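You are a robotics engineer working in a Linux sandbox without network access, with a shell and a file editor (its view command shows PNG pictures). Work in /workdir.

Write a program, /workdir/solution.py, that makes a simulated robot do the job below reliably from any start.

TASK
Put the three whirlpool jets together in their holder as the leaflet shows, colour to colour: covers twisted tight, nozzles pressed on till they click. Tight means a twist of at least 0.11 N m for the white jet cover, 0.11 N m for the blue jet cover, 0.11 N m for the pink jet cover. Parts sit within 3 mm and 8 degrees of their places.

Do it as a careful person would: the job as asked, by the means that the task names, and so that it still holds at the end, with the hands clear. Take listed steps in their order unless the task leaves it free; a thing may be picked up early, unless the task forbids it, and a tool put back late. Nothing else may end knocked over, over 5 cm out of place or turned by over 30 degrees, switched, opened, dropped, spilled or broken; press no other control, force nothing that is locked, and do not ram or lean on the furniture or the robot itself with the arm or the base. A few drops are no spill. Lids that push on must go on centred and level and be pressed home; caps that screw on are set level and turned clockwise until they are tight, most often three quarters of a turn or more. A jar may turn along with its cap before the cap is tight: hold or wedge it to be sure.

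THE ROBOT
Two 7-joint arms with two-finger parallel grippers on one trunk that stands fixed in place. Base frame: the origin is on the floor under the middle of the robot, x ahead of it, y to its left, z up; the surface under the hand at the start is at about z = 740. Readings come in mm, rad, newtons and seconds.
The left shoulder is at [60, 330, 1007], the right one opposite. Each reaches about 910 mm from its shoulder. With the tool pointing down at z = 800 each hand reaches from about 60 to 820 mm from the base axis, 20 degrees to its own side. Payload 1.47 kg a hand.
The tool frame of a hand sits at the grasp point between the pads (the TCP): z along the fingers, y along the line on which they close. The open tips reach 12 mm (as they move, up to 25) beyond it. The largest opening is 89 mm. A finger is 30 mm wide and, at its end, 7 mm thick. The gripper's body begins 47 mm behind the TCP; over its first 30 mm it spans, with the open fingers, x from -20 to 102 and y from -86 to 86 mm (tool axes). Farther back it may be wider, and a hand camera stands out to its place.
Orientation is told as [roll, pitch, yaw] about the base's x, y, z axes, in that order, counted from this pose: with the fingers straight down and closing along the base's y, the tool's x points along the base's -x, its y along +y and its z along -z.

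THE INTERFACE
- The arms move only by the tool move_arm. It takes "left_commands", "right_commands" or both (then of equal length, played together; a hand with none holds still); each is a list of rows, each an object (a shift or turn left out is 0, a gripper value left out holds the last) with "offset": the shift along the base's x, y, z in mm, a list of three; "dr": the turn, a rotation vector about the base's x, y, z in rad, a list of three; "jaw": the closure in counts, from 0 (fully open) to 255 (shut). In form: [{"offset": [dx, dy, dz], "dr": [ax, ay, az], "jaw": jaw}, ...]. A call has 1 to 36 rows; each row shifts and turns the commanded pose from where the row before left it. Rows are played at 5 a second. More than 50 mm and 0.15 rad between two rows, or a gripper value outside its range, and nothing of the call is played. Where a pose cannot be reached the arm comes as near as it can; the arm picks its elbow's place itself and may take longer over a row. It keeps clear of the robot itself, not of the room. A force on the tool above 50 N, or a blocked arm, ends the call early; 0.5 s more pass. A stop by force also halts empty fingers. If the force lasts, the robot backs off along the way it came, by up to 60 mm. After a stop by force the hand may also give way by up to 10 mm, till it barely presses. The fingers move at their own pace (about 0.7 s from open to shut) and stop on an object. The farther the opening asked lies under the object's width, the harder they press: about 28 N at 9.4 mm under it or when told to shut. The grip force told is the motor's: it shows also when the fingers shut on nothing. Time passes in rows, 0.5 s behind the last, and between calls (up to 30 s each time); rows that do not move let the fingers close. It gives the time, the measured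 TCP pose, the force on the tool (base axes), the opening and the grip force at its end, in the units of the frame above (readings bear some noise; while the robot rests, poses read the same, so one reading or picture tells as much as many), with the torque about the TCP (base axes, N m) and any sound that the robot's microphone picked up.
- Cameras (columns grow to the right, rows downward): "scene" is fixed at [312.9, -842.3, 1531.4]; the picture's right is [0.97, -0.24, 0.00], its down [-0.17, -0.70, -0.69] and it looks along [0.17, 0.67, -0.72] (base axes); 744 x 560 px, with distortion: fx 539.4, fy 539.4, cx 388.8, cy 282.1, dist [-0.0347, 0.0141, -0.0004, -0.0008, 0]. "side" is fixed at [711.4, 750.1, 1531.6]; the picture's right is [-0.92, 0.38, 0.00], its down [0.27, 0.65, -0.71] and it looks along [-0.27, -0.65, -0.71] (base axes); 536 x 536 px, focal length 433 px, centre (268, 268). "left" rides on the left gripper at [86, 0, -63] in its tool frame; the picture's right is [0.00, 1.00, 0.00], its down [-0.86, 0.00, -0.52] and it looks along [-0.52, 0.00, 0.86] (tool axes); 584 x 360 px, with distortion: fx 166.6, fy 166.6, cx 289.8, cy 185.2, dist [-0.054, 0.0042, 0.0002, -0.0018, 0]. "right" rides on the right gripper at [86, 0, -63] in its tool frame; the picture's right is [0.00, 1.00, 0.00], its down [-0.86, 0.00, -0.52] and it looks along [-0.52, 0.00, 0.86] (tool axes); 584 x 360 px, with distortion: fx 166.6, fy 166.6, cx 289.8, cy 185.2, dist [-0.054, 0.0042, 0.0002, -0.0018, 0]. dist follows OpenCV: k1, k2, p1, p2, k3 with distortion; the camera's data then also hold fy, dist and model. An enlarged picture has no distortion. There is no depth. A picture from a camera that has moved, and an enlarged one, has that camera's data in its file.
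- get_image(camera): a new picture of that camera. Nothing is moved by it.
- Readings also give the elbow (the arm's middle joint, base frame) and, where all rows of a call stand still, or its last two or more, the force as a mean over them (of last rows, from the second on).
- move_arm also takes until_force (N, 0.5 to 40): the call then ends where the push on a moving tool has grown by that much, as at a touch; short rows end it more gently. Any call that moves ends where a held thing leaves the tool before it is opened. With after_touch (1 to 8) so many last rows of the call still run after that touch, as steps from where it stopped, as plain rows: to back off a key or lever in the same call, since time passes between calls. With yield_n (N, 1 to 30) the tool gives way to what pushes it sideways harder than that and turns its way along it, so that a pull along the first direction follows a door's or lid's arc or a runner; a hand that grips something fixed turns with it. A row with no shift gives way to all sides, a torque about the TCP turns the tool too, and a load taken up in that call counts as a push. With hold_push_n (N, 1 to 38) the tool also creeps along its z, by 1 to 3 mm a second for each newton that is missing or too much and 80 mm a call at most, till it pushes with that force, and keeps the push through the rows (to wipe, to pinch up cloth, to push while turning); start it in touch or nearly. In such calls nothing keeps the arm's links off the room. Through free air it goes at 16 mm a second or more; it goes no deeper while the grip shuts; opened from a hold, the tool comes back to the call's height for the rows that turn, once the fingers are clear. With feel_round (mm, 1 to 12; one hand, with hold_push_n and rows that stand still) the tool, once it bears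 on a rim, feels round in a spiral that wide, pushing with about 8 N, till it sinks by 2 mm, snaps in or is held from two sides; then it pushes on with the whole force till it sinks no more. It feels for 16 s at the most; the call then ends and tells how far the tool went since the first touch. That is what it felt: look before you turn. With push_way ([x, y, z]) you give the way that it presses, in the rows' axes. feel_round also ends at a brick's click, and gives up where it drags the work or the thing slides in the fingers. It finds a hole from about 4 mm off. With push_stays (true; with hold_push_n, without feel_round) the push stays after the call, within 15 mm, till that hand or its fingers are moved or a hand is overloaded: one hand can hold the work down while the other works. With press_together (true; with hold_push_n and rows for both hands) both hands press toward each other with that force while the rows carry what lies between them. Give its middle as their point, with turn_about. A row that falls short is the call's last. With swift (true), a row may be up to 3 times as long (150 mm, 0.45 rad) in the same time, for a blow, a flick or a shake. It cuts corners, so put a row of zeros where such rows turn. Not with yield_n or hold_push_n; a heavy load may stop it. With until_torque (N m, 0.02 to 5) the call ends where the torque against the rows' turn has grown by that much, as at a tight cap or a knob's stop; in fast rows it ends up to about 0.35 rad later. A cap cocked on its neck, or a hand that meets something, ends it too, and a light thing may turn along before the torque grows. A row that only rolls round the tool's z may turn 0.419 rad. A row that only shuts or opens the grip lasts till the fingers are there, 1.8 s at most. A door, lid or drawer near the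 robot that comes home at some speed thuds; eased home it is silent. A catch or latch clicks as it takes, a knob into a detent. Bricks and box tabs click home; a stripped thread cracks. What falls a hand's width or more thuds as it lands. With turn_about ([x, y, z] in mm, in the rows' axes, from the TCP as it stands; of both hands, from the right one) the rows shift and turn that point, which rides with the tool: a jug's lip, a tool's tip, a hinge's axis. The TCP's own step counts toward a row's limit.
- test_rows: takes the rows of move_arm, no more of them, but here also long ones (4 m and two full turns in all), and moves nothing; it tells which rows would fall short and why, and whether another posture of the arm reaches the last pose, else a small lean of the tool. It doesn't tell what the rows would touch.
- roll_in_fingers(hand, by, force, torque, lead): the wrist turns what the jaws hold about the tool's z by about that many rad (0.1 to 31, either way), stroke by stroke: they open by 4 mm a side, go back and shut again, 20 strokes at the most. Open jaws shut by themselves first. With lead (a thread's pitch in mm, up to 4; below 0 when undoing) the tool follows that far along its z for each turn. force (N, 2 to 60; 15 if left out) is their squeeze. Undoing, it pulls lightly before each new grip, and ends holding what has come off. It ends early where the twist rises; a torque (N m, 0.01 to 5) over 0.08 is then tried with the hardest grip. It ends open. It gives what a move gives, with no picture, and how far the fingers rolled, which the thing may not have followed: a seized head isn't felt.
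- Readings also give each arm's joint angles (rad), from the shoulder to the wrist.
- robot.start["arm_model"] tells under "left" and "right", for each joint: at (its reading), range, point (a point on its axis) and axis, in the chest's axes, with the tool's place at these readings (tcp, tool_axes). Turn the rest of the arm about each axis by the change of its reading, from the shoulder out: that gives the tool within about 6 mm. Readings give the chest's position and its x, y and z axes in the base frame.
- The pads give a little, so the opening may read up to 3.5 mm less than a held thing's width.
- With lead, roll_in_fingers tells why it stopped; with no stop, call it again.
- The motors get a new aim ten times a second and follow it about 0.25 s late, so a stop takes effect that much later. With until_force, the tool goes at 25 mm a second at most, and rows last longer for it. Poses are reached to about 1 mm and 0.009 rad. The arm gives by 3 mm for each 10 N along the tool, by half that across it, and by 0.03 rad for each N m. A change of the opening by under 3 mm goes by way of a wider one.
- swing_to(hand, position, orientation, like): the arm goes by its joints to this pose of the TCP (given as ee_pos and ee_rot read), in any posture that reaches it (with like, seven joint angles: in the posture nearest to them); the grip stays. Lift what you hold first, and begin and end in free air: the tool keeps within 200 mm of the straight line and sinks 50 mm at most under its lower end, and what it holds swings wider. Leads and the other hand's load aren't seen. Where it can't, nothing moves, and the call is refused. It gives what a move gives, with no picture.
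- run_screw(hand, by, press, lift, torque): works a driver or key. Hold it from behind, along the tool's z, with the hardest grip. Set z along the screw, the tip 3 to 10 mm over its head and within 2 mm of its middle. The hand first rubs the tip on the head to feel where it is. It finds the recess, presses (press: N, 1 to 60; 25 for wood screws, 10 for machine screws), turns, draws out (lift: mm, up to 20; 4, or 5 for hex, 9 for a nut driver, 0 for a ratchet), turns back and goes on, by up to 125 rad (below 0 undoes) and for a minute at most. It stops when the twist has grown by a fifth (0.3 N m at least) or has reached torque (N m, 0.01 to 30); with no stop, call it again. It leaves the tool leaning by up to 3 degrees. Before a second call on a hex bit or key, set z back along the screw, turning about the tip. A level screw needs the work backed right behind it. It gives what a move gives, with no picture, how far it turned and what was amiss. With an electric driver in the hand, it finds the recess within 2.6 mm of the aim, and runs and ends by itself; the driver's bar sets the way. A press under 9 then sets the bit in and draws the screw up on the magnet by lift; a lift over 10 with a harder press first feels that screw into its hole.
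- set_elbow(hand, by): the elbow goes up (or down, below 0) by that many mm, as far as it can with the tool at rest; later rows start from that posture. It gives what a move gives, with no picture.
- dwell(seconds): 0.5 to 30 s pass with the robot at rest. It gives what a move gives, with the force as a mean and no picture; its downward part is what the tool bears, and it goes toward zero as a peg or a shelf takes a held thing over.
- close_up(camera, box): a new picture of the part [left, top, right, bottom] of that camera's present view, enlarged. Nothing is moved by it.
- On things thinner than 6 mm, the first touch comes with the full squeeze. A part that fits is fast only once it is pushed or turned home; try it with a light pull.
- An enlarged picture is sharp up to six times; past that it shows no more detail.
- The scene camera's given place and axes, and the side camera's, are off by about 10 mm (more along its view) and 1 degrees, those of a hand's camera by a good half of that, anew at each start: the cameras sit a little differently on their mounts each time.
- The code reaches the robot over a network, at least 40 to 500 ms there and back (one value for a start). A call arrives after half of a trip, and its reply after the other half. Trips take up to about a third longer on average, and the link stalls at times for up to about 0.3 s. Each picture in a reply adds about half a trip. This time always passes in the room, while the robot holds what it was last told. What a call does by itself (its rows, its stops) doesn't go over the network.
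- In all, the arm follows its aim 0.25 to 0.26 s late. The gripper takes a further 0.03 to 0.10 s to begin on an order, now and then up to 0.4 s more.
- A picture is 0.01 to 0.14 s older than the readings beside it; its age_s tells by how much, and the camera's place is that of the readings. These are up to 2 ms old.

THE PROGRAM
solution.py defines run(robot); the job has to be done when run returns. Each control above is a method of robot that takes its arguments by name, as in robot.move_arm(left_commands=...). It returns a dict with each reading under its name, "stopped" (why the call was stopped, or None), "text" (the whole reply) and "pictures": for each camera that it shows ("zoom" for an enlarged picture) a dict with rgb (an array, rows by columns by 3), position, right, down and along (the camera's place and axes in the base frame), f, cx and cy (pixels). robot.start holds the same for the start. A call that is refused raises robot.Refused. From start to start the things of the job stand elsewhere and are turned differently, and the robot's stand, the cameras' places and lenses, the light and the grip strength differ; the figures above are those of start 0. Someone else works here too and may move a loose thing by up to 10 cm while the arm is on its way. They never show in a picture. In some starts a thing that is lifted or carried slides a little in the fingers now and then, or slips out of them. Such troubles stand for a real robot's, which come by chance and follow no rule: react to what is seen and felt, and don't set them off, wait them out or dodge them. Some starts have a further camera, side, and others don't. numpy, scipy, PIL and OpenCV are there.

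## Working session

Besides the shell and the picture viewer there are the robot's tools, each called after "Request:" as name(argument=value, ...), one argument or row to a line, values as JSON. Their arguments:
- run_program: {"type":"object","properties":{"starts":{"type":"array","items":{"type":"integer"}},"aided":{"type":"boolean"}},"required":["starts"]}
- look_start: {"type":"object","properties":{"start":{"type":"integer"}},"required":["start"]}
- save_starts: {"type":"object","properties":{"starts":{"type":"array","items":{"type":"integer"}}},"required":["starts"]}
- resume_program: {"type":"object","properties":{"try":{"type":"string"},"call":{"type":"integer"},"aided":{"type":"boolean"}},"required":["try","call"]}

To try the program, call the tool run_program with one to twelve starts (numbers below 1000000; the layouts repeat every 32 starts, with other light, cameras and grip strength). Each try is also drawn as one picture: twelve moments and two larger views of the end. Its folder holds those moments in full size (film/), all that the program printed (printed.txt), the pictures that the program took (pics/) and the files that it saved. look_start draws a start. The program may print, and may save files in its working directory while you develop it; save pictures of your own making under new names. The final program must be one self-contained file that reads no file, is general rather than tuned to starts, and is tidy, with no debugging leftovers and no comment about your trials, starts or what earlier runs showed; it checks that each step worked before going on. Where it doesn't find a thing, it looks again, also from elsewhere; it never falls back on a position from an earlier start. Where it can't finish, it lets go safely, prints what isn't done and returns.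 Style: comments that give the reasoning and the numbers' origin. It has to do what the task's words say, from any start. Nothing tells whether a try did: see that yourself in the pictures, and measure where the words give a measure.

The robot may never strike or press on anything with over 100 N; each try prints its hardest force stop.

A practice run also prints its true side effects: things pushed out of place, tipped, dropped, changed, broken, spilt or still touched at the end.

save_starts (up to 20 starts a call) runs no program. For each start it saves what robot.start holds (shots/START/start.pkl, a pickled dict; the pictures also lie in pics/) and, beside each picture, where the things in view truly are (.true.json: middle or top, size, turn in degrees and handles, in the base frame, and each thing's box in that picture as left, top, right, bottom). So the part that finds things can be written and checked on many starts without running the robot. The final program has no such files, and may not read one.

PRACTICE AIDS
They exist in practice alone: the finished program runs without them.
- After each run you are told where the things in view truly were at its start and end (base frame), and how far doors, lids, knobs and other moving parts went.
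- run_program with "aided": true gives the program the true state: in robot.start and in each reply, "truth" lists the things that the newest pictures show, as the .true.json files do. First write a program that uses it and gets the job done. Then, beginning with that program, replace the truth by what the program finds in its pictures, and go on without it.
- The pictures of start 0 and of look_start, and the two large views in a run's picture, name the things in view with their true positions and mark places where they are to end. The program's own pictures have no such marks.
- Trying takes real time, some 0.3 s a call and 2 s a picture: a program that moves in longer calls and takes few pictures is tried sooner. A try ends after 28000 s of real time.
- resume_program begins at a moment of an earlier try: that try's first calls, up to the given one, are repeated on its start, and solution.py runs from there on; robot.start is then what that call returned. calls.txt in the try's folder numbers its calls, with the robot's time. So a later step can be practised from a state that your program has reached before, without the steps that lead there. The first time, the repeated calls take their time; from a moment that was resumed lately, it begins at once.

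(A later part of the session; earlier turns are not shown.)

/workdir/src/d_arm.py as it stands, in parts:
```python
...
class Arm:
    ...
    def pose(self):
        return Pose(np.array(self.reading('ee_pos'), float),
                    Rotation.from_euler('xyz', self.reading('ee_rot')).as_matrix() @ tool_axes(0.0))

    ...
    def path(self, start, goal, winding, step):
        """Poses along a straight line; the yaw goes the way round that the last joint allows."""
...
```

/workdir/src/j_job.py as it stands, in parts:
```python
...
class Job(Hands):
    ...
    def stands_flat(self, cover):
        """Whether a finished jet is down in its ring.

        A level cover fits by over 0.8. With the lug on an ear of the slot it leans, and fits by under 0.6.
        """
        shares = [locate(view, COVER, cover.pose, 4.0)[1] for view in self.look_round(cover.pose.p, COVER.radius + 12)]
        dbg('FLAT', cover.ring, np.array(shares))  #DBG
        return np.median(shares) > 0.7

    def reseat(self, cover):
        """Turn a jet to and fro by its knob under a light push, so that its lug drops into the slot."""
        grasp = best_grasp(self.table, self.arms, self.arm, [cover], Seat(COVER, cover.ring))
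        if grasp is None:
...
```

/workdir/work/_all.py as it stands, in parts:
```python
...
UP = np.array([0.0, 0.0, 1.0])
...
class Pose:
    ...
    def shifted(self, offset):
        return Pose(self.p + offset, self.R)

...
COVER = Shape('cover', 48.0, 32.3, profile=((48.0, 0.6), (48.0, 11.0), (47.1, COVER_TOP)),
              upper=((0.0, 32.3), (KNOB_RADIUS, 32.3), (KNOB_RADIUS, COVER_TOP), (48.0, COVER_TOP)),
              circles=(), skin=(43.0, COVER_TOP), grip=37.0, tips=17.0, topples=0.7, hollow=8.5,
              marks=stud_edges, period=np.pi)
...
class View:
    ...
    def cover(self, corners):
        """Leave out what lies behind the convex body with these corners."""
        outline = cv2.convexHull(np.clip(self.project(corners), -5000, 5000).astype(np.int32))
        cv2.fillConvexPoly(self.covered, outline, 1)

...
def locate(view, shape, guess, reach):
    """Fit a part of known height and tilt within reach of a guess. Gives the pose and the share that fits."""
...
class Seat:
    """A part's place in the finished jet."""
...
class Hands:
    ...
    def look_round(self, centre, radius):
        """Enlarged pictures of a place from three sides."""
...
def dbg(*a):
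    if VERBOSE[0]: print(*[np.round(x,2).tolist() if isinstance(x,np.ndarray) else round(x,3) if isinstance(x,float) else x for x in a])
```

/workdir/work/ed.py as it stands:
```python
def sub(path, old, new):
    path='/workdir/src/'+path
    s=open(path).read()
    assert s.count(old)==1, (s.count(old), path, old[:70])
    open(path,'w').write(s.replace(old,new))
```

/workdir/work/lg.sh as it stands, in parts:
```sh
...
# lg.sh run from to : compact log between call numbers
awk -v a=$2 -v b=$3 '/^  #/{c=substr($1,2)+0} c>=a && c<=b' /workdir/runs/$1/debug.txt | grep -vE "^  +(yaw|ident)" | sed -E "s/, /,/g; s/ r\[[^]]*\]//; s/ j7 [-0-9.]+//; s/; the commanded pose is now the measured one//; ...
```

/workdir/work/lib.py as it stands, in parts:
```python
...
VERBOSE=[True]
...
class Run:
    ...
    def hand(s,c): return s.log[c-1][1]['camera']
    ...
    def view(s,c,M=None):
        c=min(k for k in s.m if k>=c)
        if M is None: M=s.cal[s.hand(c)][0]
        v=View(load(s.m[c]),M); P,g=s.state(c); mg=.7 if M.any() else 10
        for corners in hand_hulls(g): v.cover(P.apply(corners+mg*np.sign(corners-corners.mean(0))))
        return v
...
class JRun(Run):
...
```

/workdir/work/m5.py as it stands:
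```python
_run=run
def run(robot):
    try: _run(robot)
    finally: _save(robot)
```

```bash
cd /workdir; grep -h "FLAT\|BEFORE\|TROUBLE\|CAL" runs/027_start96/debug.txt; echo; grep -h "FLAT\|BEFORE\|TROUBLE\|CAL" runs/027_start103/debug.txt
```

```text
CAL [0.97, 0.95, 0.92, 0.96, 0.98, 0.98, 0.95] [-7.65, 1.72, -4.12] [0.72, 6.57, 12.15] [549.21, -49.91, 740.45] -0.001
CAL [0.97, 0.97, 0.99, 0.97, 0.97, 0.94, 0.93] [-4.81, 1.97, -10.82] [-6.35, -3.62, 0.99] [550.37, -50.88, 738.31] -0.001
FLAT 2 [0.6, 0.59, 0.58]
BEFORE False
FLAT 2 [0.96, 0.98, 0.92]
FLAT 0 [0.98, 0.94, 0.89]
BEFORE True
FLAT 0 [0.94, 0.93, 0.9]
FLAT 1 [0.74, 0.81, 0.87]
BEFORE True
FLAT 1 [0.82, 0.74, 0.91]

CAL [0.99, 0.98, 0.99, 0.95, 1.0, 0.92, 0.95] [0.35, 3.43, 6.93] [-0.18, 1.88, -8.34] [550.1, -100.93, 740.55] -0.001
CAL [0.99, 0.97, 0.98, 0.99, 0.96, 0.92, 0.96] [-9.94, -6.45, -3.19] [-2.76, -1.44, -0.3] [549.71, -99.41, 738.86] 0.0
TROUBLE the impeller is not seen where it was
FLAT 2 [0.96, 0.94, 0.94]
BEFORE True
FLAT 2 [0.96, 0.94, 0.99]
FLAT 0 [0.92, 0.96, 0.91]
BEFORE True
FLAT 0 [0.94, 0.94, 0.91]
FLAT 1 [0.87, 0.82, 0.94]
BEFORE True
FLAT 1 [0.32, 0.41, 0.57]
TROUBLE jet 2 is not down in its ring
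FLAT 1 [0.88, 0.87, 0.88]
```

```bash
cd /workdir; grep -n "FLAT 2" runs/027_start96/debug.txt | head; grep -n "=====" runs/027_start96/debug.txt | tr '\n' ';'; echo; awk '/FLAT 2/{c++} c<2' runs/027_start96/debug.txt | tail -42 | sed -E "s/, /,/g; s/ r\[[^]]*\]//; s/ j7 [-0-9.]+//" | cut -c1-150; cat work/t32.py
```

```text
921:FLAT 2 [0.6, 0.59, 0.58]
948:FLAT 2 [0.96, 0.98, 0.92]
190:===== housing 2 0 129;228:===== housing 0 0 154;294:===== housing 1 0 193;338:===== bush 2 0 217;373:===== bush 0 0 241;408:===== bush 1 0 265;465:===== impeller 2 0 305;502:===== impeller 0 0 330;540:===== impeller 1 0 356;577:===== cover 2 0 381;618:===== cover 0 0 409;652:===== cover 1 0 431;687:===== nozzle 2 1 454;721:===== nozzle 2 -1 478;751:===== nozzle 0 1 498;782:===== nozzle 0 -1 519;814:===== nozzle 1 1 541;849:===== nozzle 1 -1 566;
  #608 t1192 l n15  p[539.9,79.1,866.4] F[0.23,0.24,0.01] M0.03 gap 88.8/0 
  #609 t1193 l n2  p[540.6,79.4,891.1] F[-1.4,0.5,0.2] M-0.01 gap 88.8/0 
  #610 t1195 l n0 {'hand': 'left','position': [540.8313401712435,78.52415685895149,892.2588702843024],'orientation': [0.0,0.0,-0.13204286104433777],'l
  #611 t1197 l n3  p[539.9,78.1,865.8] F[-0.05,0.13,-0.48] M-0.02 gap 88.8/0 
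  #612 t1198 r n0 {'seconds': 0.5} p[340.6,-432.5,958.4] F[-0.45,0.2,-0.12] M-0.03 gap 89.1/0 
  #613 pic close_up
  #614 t1201 l n5  p[623.2,99.2,866.6] F[0.34,0.26,-0.02] M-0.01 gap 88.8/0 
  #615 t1202 r n0 {'seconds': 0.5} p[340.6,-432.5,958.4] F[-0.03,-0.17,-0.07] M0.0 gap 89.1/0 
  #616 pic close_up
  #617 t1204 l n5  p[572.8,2.0,865.5] F[-0.29,-0.39,0.05] M0.0 gap 88.8/0 
  #618 t1206 r n0 {'seconds': 0.5} p[340.6,-432.5,958.4] F[0.01,-0.18,0.09] M0.03 gap 89.1/0 
  #619 pic close_up
   yaw cover 0.593
   yaw cover 0.689
   yaw cover 0.568
FLAT 2 [0.6,0.59,0.58]
BEFORE False
  #620 t1211 l n15  p[339.6,430.5,959.3] F[-0.33,0.58,0.03] M-0.02 gap 88.8/0 
  #621 t1215 r n17  p[551.2,71.2,831.9] F[0.32,0.49,-0.22] M-0.02 gap 50.8/0 
  #622 t1217 r n2  p[551.1,71.0,831.8] F[0.29,0.06,-0.19] M-0.03 gap 50.8/0 
  #623 t1218 r n5 {'until_force': 8.0} p[550.4,72.0,815.8] F[0.0,0.1,-0.3] M-0.04 gap 50.8/0 
  #624 t1220 r n3  p[550.0,73.2,817.2] F[0.5,-0.5,0.2] M0.02 gap 50.8/0 
  #625 t1222 r n7 {'until_force': 8.0} p[550.2,73.1,808.3] F[0.0,0.0,-0.5] M-0.02 gap 50.8/0 
  #626 t1224 r n1  p[550.3,73.3,808.6] F[-0.44,-0.46,1.71] M0.01 gap 36.7/28 
HELD [1.1,-0.29,41.88] gap 36.7
  #627 t1226 r n6  p[550.6,73.2,814.0] F[0.3,0.1,-1.9] M-0.01 gap 36.7/28 
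  #628 t1228 r n2  p[551.1,71.9,813.4] F[0.3,-2.2,-0.1] M0.31 gap 36.7/27 
  #629 t1229 r n7 {'until_force': 3.0} p[551.1,72.6,812.6] F[-0.3,-2.0,-2.6] M0.23 gap 36.7/28 stopped in row 4 (right hand): the force on the tool ch
  #630 t1231 r n1  p[550.5,73.6,813.6] F[0.05,-0.42,-0.32] M0.0 gap 47.2/0 
  #631 t1233 r n7  p[549.8,72.5,854.7] F[0.0,-0.9,-0.3] M-0.03 gap 47.2/0 
  #632 t1237 r n15  p[541.9,66.7,867.5] F[-0.48,0.01,0.1] M0.0 gap 88.4/0 
  #633 t1238 r n0 {'seconds': 0.5} p[541.9,66.8,867.6] F[-0.11,-0.1,0.1] M-0.01 gap 88.4/0 
  #634 pic close_up
  #635 t1241 r n4  p[548.6,141.5,867.9] F[-0.05,0.51,-0.03] M-0.01 gap 88.4/0 
  #636 t1242 r n0 {'seconds': 0.5} p[548.6,141.4,867.9] F[0.1,-0.03,-0.27] M-0.01 gap 88.4/0 
  #637 pic close_up
  #638 t1245 r n5  p[619.0,60.1,868.6] F[0.22,-0.2,0.0] M-0.02 gap 88.4/0 
  #639 t1246 r n0 {'seconds': 0.5} p[618.8,60.4,868.5] F[0.03,0.35,0.28] M-0.01 gap 88.4/0 
  #640 pic close_up
   yaw cover 0.684
   yaw cover 0.638
   yaw cover 0.716
# t32.py run call:call.. : tile pictures (rotated), small
import sys; sys.path.insert(0,'/workdir/work')
from lib import *
R=JRun(sys.argv[1]); ims=[]
for c in sys.argv[2:]:
    c=min(k for k in R.m if k>=int(c)); im=load(R.m[c])['rgb']; im=np.ascontiguousarray((255*(im/255.)**.7).astype(np.uint8)[::-1,::-1]); im=cv2.resize(im,None,fx=.75,fy=.75,interpolation=cv2.INTER_AREA)
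    cv2.putText(im,str(c),(3,14),0,.5,(255,255,0),1); ims.append(im)
tile(ims,3)
```

```bash
cd /workdir; python3 work/t32.py 027_start96 613 616 619 634 637 640; sed -n 577,617p runs/027_start96/debug.txt | sed -E "s/, /,/g; s/ j7 [-0-9.]+//; s/'turn_about':[^]]*\]//" | cut -c1-190
```

```text
===== cover 2 0 381
GRASP right cover [646.84,-533.45,738.31] yaw/tip -1.399 [0.0,-0.0,0.0] wound 1.066 stretch 545.49 cost 2.504 gap 51.0 False
  #382 t698 l n16  p[341.2,430.6,958.8] r[0.0,-0.007,0.806] F[-0.45,0.66,-0.22] M0.02 gap 89.0/0 
  #383 t701 r n11  p[650.3,-534.0,802.7] r[-0.007,0.005,-1.393] F[0.2,-0.54,-0.13] M-0.01 gap 89.0/0 
  #384 t702 r n0 {'seconds': 0.5} p[649.9,-534.0,802.4] r[-0.007,0.005,-1.391] F[0.03,0.15,0.06] M0.02 gap 89.0/0 
  #385 pic close_up
   yaw cover 0.968
SEE cover 1.0 moved [-0.26,0.82,0.0] yaw 0.207 ring 2 2
  #386 t704 r n2  p[649.9,-534.0,802.4] r[-0.007,0.005,-1.391] F[0.9,0.1,-0.3] M0.01 gap 50.7/0 
  #387 t706 r n5 {'until_force': 8.0} p[649.1,-532.5,786.4] r[-0.007,0.005,-1.391] F[-0.2,-0.3,0.9] M0.0 gap 50.7/0 
  #388 t708 r n3  p[646.8,-533.6,788.6] r[-0.002,-0.002,-1.391] F[-0.2,0.3,0.2] M0.0 gap 50.7/0 
  #389 t710 r n3  p[646.2,-531.7,788.4] r[-0.002,-0.001,-1.4] F[-0.2,0.5,0.3] M0.02 gap 50.7/0 
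  #390 t711 r n3  p[646.9,-532.5,788.6] r[0.005,0.003,-1.4] F[-0.7,-0.3,0.6] M-0.03 gap 50.7/0 
  #391 t713 r n7 {'until_force': 8.0} p[647.0,-534.2,779.8] r[0.005,0.003,-1.4] F[0.7,0.5,-0.4] M0.0 gap 50.7/0 
  #392 t715 r n1  p[646.9,-534.1,779.8] r[0.005,0.003,-1.4] F[-0.09,0.33,0.07] M0.01 gap 36.8/28 
HELD [1.49,-0.36,41.49] gap 36.8
  #393 t716 r n4  p[646.6,-533.8,788.6] r[0.005,0.003,-1.4] F[0.0,-0.5,-0.4] M-0.02 gap 36.8/28 
  #394 t718 r n6  p[646.8,-533.6,843.4] r[0.005,0.003,-1.4] F[-0.7,-0.1,-0.7] M-0.01 gap 36.8/28 
  #395 t724 r n25  p[603.2,19.2,848.0] r[0.009,0.005,-0.792] F[0.17,-0.13,-0.25] M0.0 gap 36.8/28 
  #396 t726 r n0 {'seconds': 0.5} p[603.3,19.0,848.0] r[0.009,0.005,-0.792] F[-0.15,-0.25,-0.56] M0.0 gap 36.8/28 
  #397 pic close_up
   yaw housing 0.934
SEE housing 0.976 moved [-0.83,-0.23,0.0] yaw -0.18 ring 2 2
  #398 t730 r n11  p[551.3,72.3,829.2] r[0.009,0.005,-0.792] F[-0.3,0.8,-0.1] M0.03 gap 36.8/28 
  #399 pic close_up
LOAD cover 0.809 [0.59,-0.51,-0.01] [0.0,0.0,-0.0]
FREE cover 0.811 [0.74,-0.53,-0.3] [0.0,0.01,-0.01]
SLID 0.099 0.006
  #400 t734 r n10  p[550.9,73.3,819.2] r[0.009,0.005,-0.792] F[-1.0,1.0,-0.7] M-0.04 gap 36.8/28 
  #401 t735 r n3  p[552.1,72.3,818.0] r[0.009,0.005,-0.792] F[0.1,-0.7,-0.6] M0.01 gap 36.8/28 
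  #402 t737 r n3  p[551.3,71.8,819.0] r[0.0,0.004,-0.792] F[-0.4,-0.6,0.0] M0.01 gap 36.8/28 
  #403 t738 r n3  p[551.2,73.0,818.6] r[0.01,-0.003,-0.792] F[-0.1,0.3,-0.3] M0.01 gap 36.8/27 
LINED [0.07,0.44,10.69]
  #404 t742 r n11 {'until_force': 8.0} p[551.7,73.3,810.6] r[0.007,-0.004,-0.792] F[0.7,-0.1,-0.1] M0.0 gap 36.8/28 stopped in row 11 (right hand): the force on the tool changed by as much a
SUNK [0.51,0.62,2.69] None
  #405 t746 r n18 {'until_torque': 0.22,'hold_push_n': 6.0,} p[548.8,74.8,808.3] r[0.004,-0.002,-3.136] F[0.8,1.4,5.1] M0.0 gap 36.8/28 
  #406 t755 r n34 {'until_torque': 0.22,'hold_push_n': 6.0,} p[548.7,75.6,808.0] r[-0.002,-0.002,2.302] F[-0.7,1.5,-0.1] M-0.06 gap 36.8/28 stopped in row 26 (right hand): the torque grew by
TWIST stopped in row 26 (right hand): the torque grew by the amount asked; the commanded pose is now the measured one 3.189 0.1
  #407 t756 r n1  p[549.0,74.9,807.8] r[-0.002,-0.002,2.302] F[-0.16,0.24,0.18] M0.02 gap 47.4/0 
  #408 t758 r n6  p[549.0,75.4,838.6] r[-0.002,-0.002,2.302] F[-0.3,0.0,-0.7] M0.02 gap 47.4/0 
  #409 t760 r n4  p[548.7,75.0,853.6] r[-0.002,-0.002,2.302] F[0.4,-0.8,-0.6] M0.0 gap 88.4/0 
```

View /workdir/work/a.png

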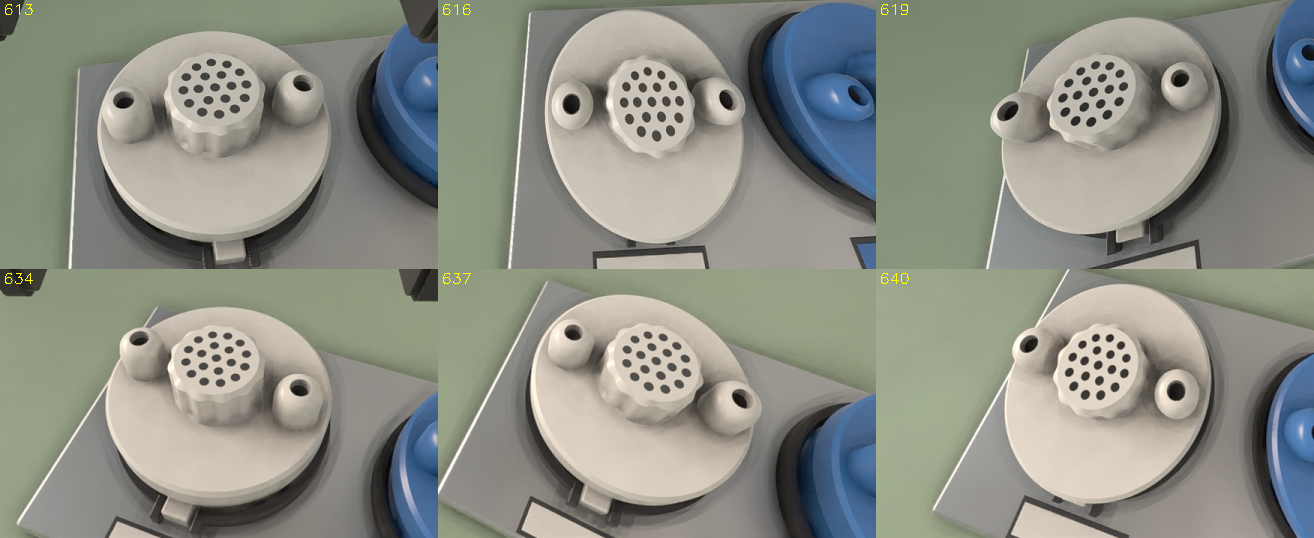

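```bash
cd /workdir; cat work/lib.py | head -80; sed -n 1,80p src/h_plan.py; grep -n "def locate" -A32 src/g_parts.py | head -90
```

```text
import glob, json, pickle, sys, time
from PIL import Image
import os
if os.path.exists("/workdir/work/a.png"): os.remove("/workdir/work/a.png")
_src=''.join(open(f).read() for f in sorted(glob.glob('/workdir/src/[a-y]_*.py')))
open('/workdir/work/_all.py','w').write(_src+'''
VERBOSE=[True]
def dbg(*a):
    if VERBOSE[0]: print(*[np.round(x,2).tolist() if isinstance(x,np.ndarray) else round(x,3) if isinstance(x,float) else x for x in a])
''')
from _all import *
def load(path):
    d=json.load(open(path+'.json')); d['rgb']=np.array(Image.open(path+'.png').convert('RGB')); return d
def over(view,items,sc=2,gam=.7):
    im=cv2.resize((255*(view.rgb/255.)**gam).astype(np.uint8),None,fx=sc,fy=sc,interpolation=cv2.INTER_CUBIC)
    for pose,e,col in items:
        for u in (view.outline(pose,e)[1]+.5)*sc-.5: cv2.circle(im,(int(round(u[0])),int(round(u[1]))),1 if sc>1 else 0,col,-1)
    return im
def tile(ims,cols,out='/workdir/work/a.png'):
    h=max(i.shape[0] for i in ims); w=max(i.shape[1] for i in ims)
    W=np.zeros((h*((len(ims)+cols-1)//cols),w*cols,3),np.uint8)
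    for k,i in enumerate(ims): W[h*(k//cols):h*(k//cols)+i.shape[0],w*(k%cols):w*(k%cols)+i.shape[1]]=i
    Image.fromarray(W).save(out)
def picmap(run):
    s,log=pickle.load(open(run+'/log.pkl','rb'))
    files=[f[:-4] for f in sorted(glob.glob(run+'/pics/*.png'),key=lambda f:int(os.path.basename(f).split('_')[0])) if not os.path.basename(f).startswith('000')]
    calls=[i+1 for i,l in enumerate(log) if l[3]]
    return dict(zip(calls[::-1],files[::-1])),log
class Run:
    """offline access to a run's pictures with calibration"""
    def __init__(s,run):
        s.dir='/workdir/runs/'+run; s.m,s.log=picmap(s.dir); s.cal={}
        f=s.dir+'/cal.pkl'
        if os.path.exists(f): s.cal=pickle.load(open(f,'rb')); return
        h0=max((find_holder(View(load(s.dir+'/pics/000_'+h))) for h in('left','right')),key=lambda x:x[1])[0]
        for h in('left','right'):
            try: s.cal[h]=calibrate(h0,[s.view(c,np.zeros(6)) for c in s.zooms(h)[:5]])
            except Trouble as t: print(h,t)
        pickle.dump(s.cal,open(f,'wb'))
    def zooms(s,h): return [c for c in sorted(s.m) if s.log[c-1][1]['camera']==h and s.log[c-1][0]=='close_up']
    def hand(s,c): return s.log[c-1][1]['camera']
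    def state(s,c):
        r=[l[2] for l in s.log[:c] if 'left_ee_pos' in l[2]][-1]; h=s.hand(c)
        return Pose(np.array(r[h+'_ee_pos']),Rotation.from_euler('xyz',r[h+'_ee_rot']).as_matrix()@tool_axes(0)),r[h+'_finger_gap']
    def view(s,c,M=None):
        c=min(k for k in s.m if k>=c)
        if M is None: M=s.cal[s.hand(c)][0]
        v=View(load(s.m[c]),M); P,g=s.state(c); mg=.7 if M.any() else 10
        for corners in hand_hulls(g): v.cover(P.apply(corners+mg*np.sign(corners-corners.mean(0))))
        return v
    def wides(s): return [c for c in sorted(s.m) if s.log[c-1][0]=='get_image' and s.hand(c) in('left','right')]
def truth(st): return json.load(open('/workdir/shots/%d/pics/000_scene.true.json'%st))['things']
def logpics(run,pat):
    """call numbers of the pictures just before debug lines that start with pat"""
    out=[];last=None
    for l in open('/workdir/runs/'+run+'/debug.txt'):
        if ' pic ' in l: last=int(l.split()[0][1:])
        if l.startswith(pat) and last not in out: out.append(last)
    return out
class JRun(Run):
    def __init__(s,run):
        s.dir='/workdir/runs/'+run; s.m,s.log=picmap(s.dir)
        cp=pickle.load(open(sorted(glob.glob(s.dir+'/cp_*.pkl'))[0],'rb'))
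        s.cal={h:(a[0],Pose(a[1],a[2])) for h,a in zip(('left','right'),cp['arms'])}
def restore(run,call=None):
    """Table and arms from a checkpoint"""
    d='/workdir/runs/'+run+'/'; cps=sorted(int(f.split('cp_')[1][:-4]) for f in glob.glob(d+'cp_*.pkl'))
    call=call or cps[-1]; cp=pickle.load(open(d+'cp_%d.pkl'%call,'rb')); cp0=pickle.load(open(d+'cp_%d.pkl'%cps[0],'rb'))
    s,log=pickle.load(open(d+'log.pkl','rb')); s['pictures']={h:load(d+'pics/000_'+h) for h in('left','right')}
    class Rb: start=s
    link=Link(Rb); link.reply=[l[2] for l in log[:call] if 'left_ee_pos' in l[2]][-1]
    for a,c in zip(link.arms,cp['arms']): a.mount,a.holder,a.table_hue,a.label_hues,a.aim=c[0],Pose(c[1],c[2]),c[3],c[4],Pose(c[5],c[6])
    T=Table(); un=lambda b:np.unpackbits(b)[:T.bare.size].reshape(T.bare.shape).astype(bool)
    T.bare=un(cp0['bare']); T.map_ground(link.arms[1].holder); T.bare=un(cp['bare'])
    mk=lambda n,p,R,ring:Part([s for s in SHAPES if s.name==n][0],Pose(p,R),ring)
    T.loose=[mk(*x) for x in cp['loose']]; T.placed=[mk(*x) for x in cp['placed']]
    return T,link
def mapim(T,sc=.6):
    im=cv2.applyColorMap(np.clip((T.heights(3)-738)*1.5,0,255).astype(np.uint8),cv2.COLORMAP_JET)[...,::-1].copy(); im[~T.bare&(T.heights(3)<740)]=60
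    return cv2.resize(im[::-1,::-1].copy(),None,fx=sc,fy=sc,interpolation=cv2.INTER_AREA)
# ----------------------------------------------------------------------------------------------
# Planning: which hand takes a part, how, and where it goes
# ----------------------------------------------------------------------------------------------

# The fingers come down this much wider than the part.
PLAY = 14.0
# Margin to other things, play and cost of a grasp, from roomy to just possible.
ROOM = ((9.0, PLAY, 0.0), (3.0, PLAY, 2.0), (0.0, PLAY / 2, 14.0))
# Far parts are reached with a leaning hand. Leaning toward the camera's side soon brings that down to the table.
LEANS = (0.0, -0.2, 0.2, -0.33, 0.33, -0.45, -0.55, -0.65, -0.8)
# A cover comes tight half a turn after it is set on, and the thread draws it down by 2.6 meanwhile.
COVER_TURN, COVER_SEAT, COVER_DRAW = np.pi, 20.4, 2.6
# The wrist keeps room to turn it so much farther, and so far back.
COVER_ON, COVER_BACK = 0.45, 0.5


@dataclass(frozen=True)
class Seat:
    """A part's place in the finished jet."""
    shape: Shape
    ring: int
    stud: int = 0

    def on_base(self):
        """Its pose in the frame of what carries it: a nozzle on the cover, the others on the housing."""
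        if self.shape is NOZZLE:
            return Pose(np.array([self.stud * STUD_CIRCLE, 0.0, COVER_TOP]))
        z = {HOUSING: 0.0, BUSH: HOUSING_FLOOR, IMPELLER: HOUSING_FLOOR + BUSH.height, COVER: COVER_SEAT}[self.shape]
        # The leaflet's view from above has the lugs toward the labels and the studs along the row.
        return Pose(z * UP, about_z(-np.pi / 2 if self.shape is COVER else 0.0))

    @property
    def base(self):
        return Seat(COVER if self.shape is NOZZLE else HOUSING, self.ring)

    def pose(self, holder):
        if self.shape is HOUSING:
            return holder @ Pose(np.array([0.0, (self.ring - 1) * RING_PITCH, PLATE_TOP]), about_z(np.pi))
        return self.base.pose(holder) @ self.on_base()

    @property
    def entry(self):
        """How far above its seat the part first meets the ring, pin, rim or stud."""
        if self.shape in (BUSH, IMPELLER):
            return HOUSING.height - self.on_base().p[2]
        return {HOUSING: RING_TOP - PLATE_TOP, COVER: RIM_TOP - COVER_SEAT, NOZZLE: STUD_TOP - COVER_TOP}[self.shape]

    @property
    def kind(self):
        return self.shape, None if self.shape in PLAIN else self.ring

    def takes(self, part):
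        return (part.shape, part.ring) == self.kind


@dataclass
class Grasp:
    arm: Arm
    part: Part
    pose: Pose
    gap: float
    cost: float = 0.0
    # The fingers come down this far short of the pose, and then slide into it.
    slide: np.ndarray = field(default_factory=lambda: np.zeros(3))


@lru_cache(maxsize=None)
def hand_points(gap):
    """Points all through the hand; the body, the camera and the wrist with 6 mm to spare."""
    blocks = [(corners, 7.0) for corners in hand_hulls(gap)[1:]]
    blocks += [(box_corners((-44, 36), (-62, 62), (-75, -41)), 14.0),
               (box_corners((36, 110), (-54, 54), (-95, -41)), 14.0),
               (box_corners((-52, 52), (-52, 52), (-250, -75)), 25.0)]
    points = []
    for corners, spacing in blocks:
        block = corners.reshape(2, 2, 2, 3)
        for axis in range(3):
            ends = np.take(block, 0, axis), np.take(block, 1, axis)
            count = int(np.linalg.norm(ends[1] - ends[0], axis=-1).max() / spacing) + 2
            block = np.linspace(*ends, count, axis=axis)
22:def locate(view, shape, guess, reach):
23-    """Fit a part of known height and tilt within reach of a guess. Gives the pose and the share that fits."""
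24-    pose = slide_onto_edges(view, guess, shape.round_edges, reach, shape.height / 2)
25-    pose, share = refine([view], pose, shape.round_edges, SLIDE)
26-    if shape.marks and share > 0.5:
27-        turned = find_yaw(view, shape, pose)
28-        if turned:
29-            pose, _ = refine([view], turned, shape.edges, SLIDE + [[0, 0, 0, *(0.1 * pose.R[:, 2])]])
30-        elif marks_support(view, shape, pose) is not None:
31-            # They aren't where they were thought to be, nor anywhere else in view: so they are on the far side.
32-            pose = Pose(pose.p, pose.R @ about_z(heading(pose.p - view.camera.p) - pose.yaw))
33-    return pose, share
34-
35-
36:def locate_held(view, tool, shape, guess):
37-    """Fit a part in the fingers. Gives the pose and the share that fits.
38-
39-    The pads keep it in the middle, but it can slide down or along them, turn, and rock between them.
40-    """
41-    x, y, z = tool.R.T
42-    none = np.zeros(3)
43-    flat = [[*(3 * x), *none], [*y, *none]] + ([[*none, *(0.1 * guess.R[:, 2])]] if shape.marks else [])
44-
45-    def fit(pose, freedom, reaches):
46-        if shape is HOUSING:
47-            pose = find_yaw(view, shape, pose) or pose
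48-        return refine([view], pose, shape.edges, freedom, reaches)
49-
50-    pose, share = fit(slide_onto_edges(view, guess, shape.round_edges, 3.0, shape.height / 2), flat, (8.0, 4.0, 2.0))
51-    dbg('LOAD', shape.name, share, (pose.p - guess.p) @ tool.R, rotvec(pose.R @ guess.R.T) @ tool.R)  #DBG
52-    # One picture tells a part's distance only to 1 mm, so its height is kept unless it has clearly changed.
53-    if share > 0.85 and np.linalg.norm(pose.p - guess.p) < 2.0:
54-        return pose, share
55-    pads, trials = tool.p + 20 * z, []
56-    for drop, rock in product(np.arange(0.0, 15.1, 2.5), (0.0, 0.1, -0.1, 0.22, -0.22, 0.35, -0.35, 0.5, -0.5)):
57-        trial = Pose(pads, turn(rock * y)) @ guess.shifted(drop * z - pads)
58-        trial = slide_onto_edges(view, trial, shape.round_edges, 3.0, shape.height / 2)
59-        trials.append((view.support(trial, shape.edges(trial.inverse().apply(view.camera.p))), trial))
60-    fits = [fit(trial, flat + [[*(3 * z), *none], [*none, *(0.1 * y)]], (5.0, 3.0, 2.0))
61-            for _, trial in sorted(trials, key=lambda trial: -trial[0])[:6]]
62-    free, free_share = max(fits, key=lambda found: found[1])
63-    dbg('FREE', shape.name, free_share, (free.p - guess.p) @ tool.R, rotvec(free.R @ guess.R.T) @ tool.R)  #DBG
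64-    return (free, free_share) if free_share > share + 0.05 else (pose, share)
65-
66-
67-def ring_of(views, part, labels):
68-    """The ring whose label is nearest to the part's colour; None for a plain part."""
```

```bash
cd /workdir; cat > work/t41.py <<'E'
import sys; sys.path.insert(0,'/workdir/work')
from lib import *
VERBOSE[0]=False
for run in sys.argv[1:]:
    R=JRun(run); last=[]
    for l in open(R.dir+'/debug.txt'):
        if ' pic ' in l: last=(last+[int(l.split()[0][1:])])[-3:]
        if l.startswith('FLAT'):
            ring=int(l.split()[1]); h=R.hand(last[0]); P=Seat(COVER,ring).pose(R.cal[h][1])
            out=[]
            for dz in (0,-1,1):
                out.append([round(locate(R.view(c),COVER,P.shifted(dz*UP),4.)[1],2) for c in last])
            print(run,l.strip(),h,out)
E
python3 work/t41.py 027_start96 027_start103 024_start78 024_start79 2>&1 | cut -c1-200
```

```text
027_start96 FLAT 2 [0.6, 0.59, 0.58] left [[0.98, 0.9, 0.89], [0.72, 0.93, 0.79], [0.57, 0.52, 0.53]]
027_start96 FLAT 2 [0.96, 0.98, 0.92] right [[0.96, 0.98, 0.92], [0.71, 0.77, 0.67], [0.59, 0.53, 0.6]]
027_start96 FLAT 0 [0.98, 0.94, 0.89] right [[0.98, 0.94, 0.89], [0.77, 0.76, 0.6], [0.57, 0.61, 0.61]]
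027_start96 FLAT 0 [0.94, 0.93, 0.9] right [[0.94, 0.93, 0.9], [0.58, 0.7, 0.66], [0.62, 0.61, 0.57]]
027_start96 FLAT 1 [0.74, 0.81, 0.87] right [[0.74, 0.8, 0.8], [0.84, 0.88, 0.89], [0.56, 0.54, 0.51]]
027_start96 FLAT 1 [0.82, 0.74, 0.91] right [[0.9, 0.76, 0.87], [0.81, 0.88, 0.8], [0.56, 0.46, 0.56]]
027_start103 FLAT 2 [0.96, 0.94, 0.94] right [[0.96, 0.94, 0.94], [0.7, 0.6, 0.69], [0.58, 0.6, 0.66]]
027_start103 FLAT 2 [0.96, 0.94, 0.99] right [[0.96, 0.94, 0.99], [0.57, 0.64, 0.78], [0.64, 0.57, 0.58]]
027_start103 FLAT 0 [0.92, 0.96, 0.91] right [[0.94, 0.93, 0.9], [0.74, 0.7, 0.61], [0.58, 0.58, 0.6]]
027_start103 FLAT 0 [0.94, 0.94, 0.91] right [[0.96, 0.94, 0.93], [0.62, 0.61, 0.88], [0.67, 0.6, 0.49]]
027_start103 FLAT 1 [0.87, 0.82, 0.94] right [[0.83, 0.84, 0.94], [0.91, 0.87, 0.93], [0.52, 0.52, 0.49]]
027_start103 FLAT 1 [0.32, 0.41, 0.57] right [[0.47, 0.41, 0.59], [0.44, 0.4, 0.52], [0.4, 0.48, 0.63]]
027_start103 FLAT 1 [0.88, 0.87, 0.88] right [[0.92, 0.87, 0.87], [0.88, 0.9, 0.88], [0.5, 0.52, 0.57]]
024_start78 FLAT 2 0.93 [-0.15, -0.56, 0.12] 0.003 right [[0.93, 0.96, 0.97], [0.69, 0.64, 0.62], [0.64, 0.73, 0.68]]
024_start78 FLAT 2 0.841 [-2.21, -0.31, 3.06] 0.08 left [[0.52, 0.58, 0.58], [0.5, 0.52, 0.67], [0.49, 0.67, 0.53]]
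024_start78 FLAT 2 0.844 [-0.25, -0.42, -0.08] 0.002 left [[0.98, 0.96, 0.93], [0.6, 0.59, 0.6], [0.72, 0.63, 0.68]]
024_start78 FLAT 0 0.867 [0.09, -0.16, 0.0] 0.002 right [[0.92, 0.91, 0.99], [0.47, 0.66, 0.6], [0.78, 0.6, 0.72]]
024_start78 FLAT 0 0.926 [-1.07, -0.44, -0.14] 0.004 right [[0.92, 0.93, 0.97], [0.57, 0.78, 0.67], [0.74, 0.54, 0.67]]
024_start78 FLAT 1 0.819 [-0.04, -0.37, -0.27] 0.002 right [[0.94, 0.91, 0.94], [0.72, 0.77, 0.63], [0.63, 0.61, 0.66]]
024_start78 FLAT 1 0.937 [-0.36, -3.24, 3.95] 0.092 right [[0.49, 0.48, 0.54], [0.47, 0.37, 0.44], [0.39, 0.56, 0.57]]
024_start78 FLAT 1 0.922 [-0.59, -0.8, -0.19] 0.005 right [[0.94, 0.94, 0.97], [0.83, 0.78, 0.6], [0.63, 0.58, 0.71]]
024_start79 FLAT 2 0.741 [-0.06, -0.5, -0.15] 0.007 left [[0.96, 0.98, 0.91], [0.66, 0.61, 0.67], [0.71, 0.79, 0.7]]
024_start79 FLAT 2 0.8 [-0.69, -0.2, -0.0] 0.015 left [[0.98, 0.97, 0.91], [0.63, 0.6, 0.69], [0.7, 0.69, 0.8]]
024_start79 FLAT 0 0.807 [-0.66, -0.28, -0.02] 0.013 left [[0.93, 0.84, 0.9], [0.71, 0.71, 0.58], [0.7, 0.63, 0.83]]
024_start79 FLAT 0 0.556 [0.08, 0.32, 0.6] 0.009 right [[0.88, 0.92, 0.93], [0.48, 0.66, 0.58], [0.92, 0.56, 0.81]]
024_start79 FLAT 0 0.47 [-1.39, 1.14, 0.5] 0.057 right [[0.9, 0.9, 0.91], [0.53, 0.51, 0.6], [0.72, 0.88, 0.72]]
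024_start79 FLAT 0 0.533 [-1.01, 1.06, 0.36] 0.024 right [[0.92, 0.87, 0.93], [0.54, 0.52, 0.57], [0.66, 0.87, 0.77]]
024_start79 FLAT 0 0.507 [0.48, 0.89, -0.93] 0.049 right [[0.88, 0.88, 0.89], [0.49, 0.68, 0.53], [0.94, 0.6, 0.86]]
```

```bash
cd /workdir/work; python3 - <<'E'
from ed import sub
sub('j_job.py','''        A level cover fits by over 0.8. With the lug on an ear of the slot it leans, and fits by under 0.6.
        """
        shares = [locate(view, COVER, cover.pose, 4.0)[1] for view in self.look_round(cover.pose.p, COVER.radius + 12)]
        dbg('FLAT', cover.ring, np.array(shares))  #DBG
        return np.median(shares) > 0.7
''','''        A level cover fits by over 0.8. With the lug on an ear of the slot it leans, and fits by under 0.6.
        """
        views = self.look_round(cover.pose.p, COVER.radius + 12)
        # The seat is taken by the measure of the arm that looks, whose height may be 0.7 off.
        seat = Seat(COVER, cover.ring).pose(self.arm.holder)
        shares = [[locate(view, COVER, seat.shifted(z * UP), 4.0)[1] for view in views] for z in (0.0, -0.7, 0.7)]
        dbg('FLAT', cover.ring, np.array(shares))  #DBG
        return np.median(shares, axis=1).max() > 0.7
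''')
E
sed -i 's/for dz in (0,-1,1)/for dz in (0,-.7,.7)/; s/print(run,l.strip(),h,out)/print(run,l.strip()[:26],h,np.median(out,axis=1).round(2))/' t41.py; cd ..; python3 work/t41.py 027_start96 027_start103 024_start78 024_start79 2>&1 | cut -c1-200; bash work/build.sh m5.py; cp -r src work/src_028
```

```text
027_start96 FLAT 2 [0.6, 0.59, 0.58] left [0.9  0.96 0.57]
027_start96 FLAT 2 [0.96, 0.98, 0.92] right [0.96 0.89 0.72]
027_start96 FLAT 0 [0.98, 0.94, 0.89] right [0.94 0.88 0.72]
027_start96 FLAT 0 [0.94, 0.93, 0.9] right [0.93 0.86 0.74]
027_start96 FLAT 1 [0.74, 0.81, 0.87] right [0.8  0.92 0.58]
027_start96 FLAT 1 [0.82, 0.74, 0.91] right [0.87 0.91 0.6 ]
027_start103 FLAT 2 [0.96, 0.94, 0.94] right [0.94 0.83 0.83]
027_start103 FLAT 2 [0.96, 0.94, 0.99] right [0.96 0.87 0.73]
027_start103 FLAT 0 [0.92, 0.96, 0.91] right [0.93 0.89 0.71]
027_start103 FLAT 0 [0.94, 0.94, 0.91] right [0.94 0.81 0.79]
027_start103 FLAT 1 [0.87, 0.82, 0.94] right [0.84 0.93 0.58]
027_start103 FLAT 1 [0.32, 0.41, 0.57] right [0.47 0.42 0.44]
027_start103 FLAT 1 [0.88, 0.87, 0.88] right [0.87 0.97 0.6 ]
024_start78 FLAT 2 0.93 [-0.15, -0.56, right [0.96 0.74 0.82]
024_start78 FLAT 2 0.841 [-2.21, -0.31 left [0.58 0.54 0.57]
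024_start78 FLAT 2 0.844 [-0.25, -0.42 left [0.96 0.71 0.88]
024_start78 FLAT 0 0.867 [0.09, -0.16, right [0.92 0.76 0.89]
024_start78 FLAT 0 0.926 [-1.07, -0.44 right [0.93 0.86 0.79]
024_start78 FLAT 1 0.819 [-0.04, -0.37 right [0.94 0.86 0.68]
024_start78 FLAT 1 0.937 [-0.36, -3.24 right [0.49 0.46 0.52]
024_start78 FLAT 1 0.922 [-0.59, -0.8, right [0.94 0.82 0.63]
024_start79 FLAT 2 0.741 [-0.06, -0.5, left [0.96 0.71 0.93]
024_start79 FLAT 2 0.8 [-0.69, -0.2, - left [0.97 0.79 0.88]
024_start79 FLAT 0 0.807 [-0.66, -0.28 left [0.9  0.74 0.78]
024_start79 FLAT 0 0.556 [0.08, 0.32,  right [0.92 0.64 0.88]
024_start79 FLAT 0 0.47 [-1.39, 1.14,  right [0.9  0.67 0.89]
024_start79 FLAT 0 0.533 [-1.01, 1.06, right [0.92 0.72 0.89]
024_start79 FLAT 0 0.507 [0.48, 0.89,  right [0.88 0.58 0.88]
2205 solution.py
```

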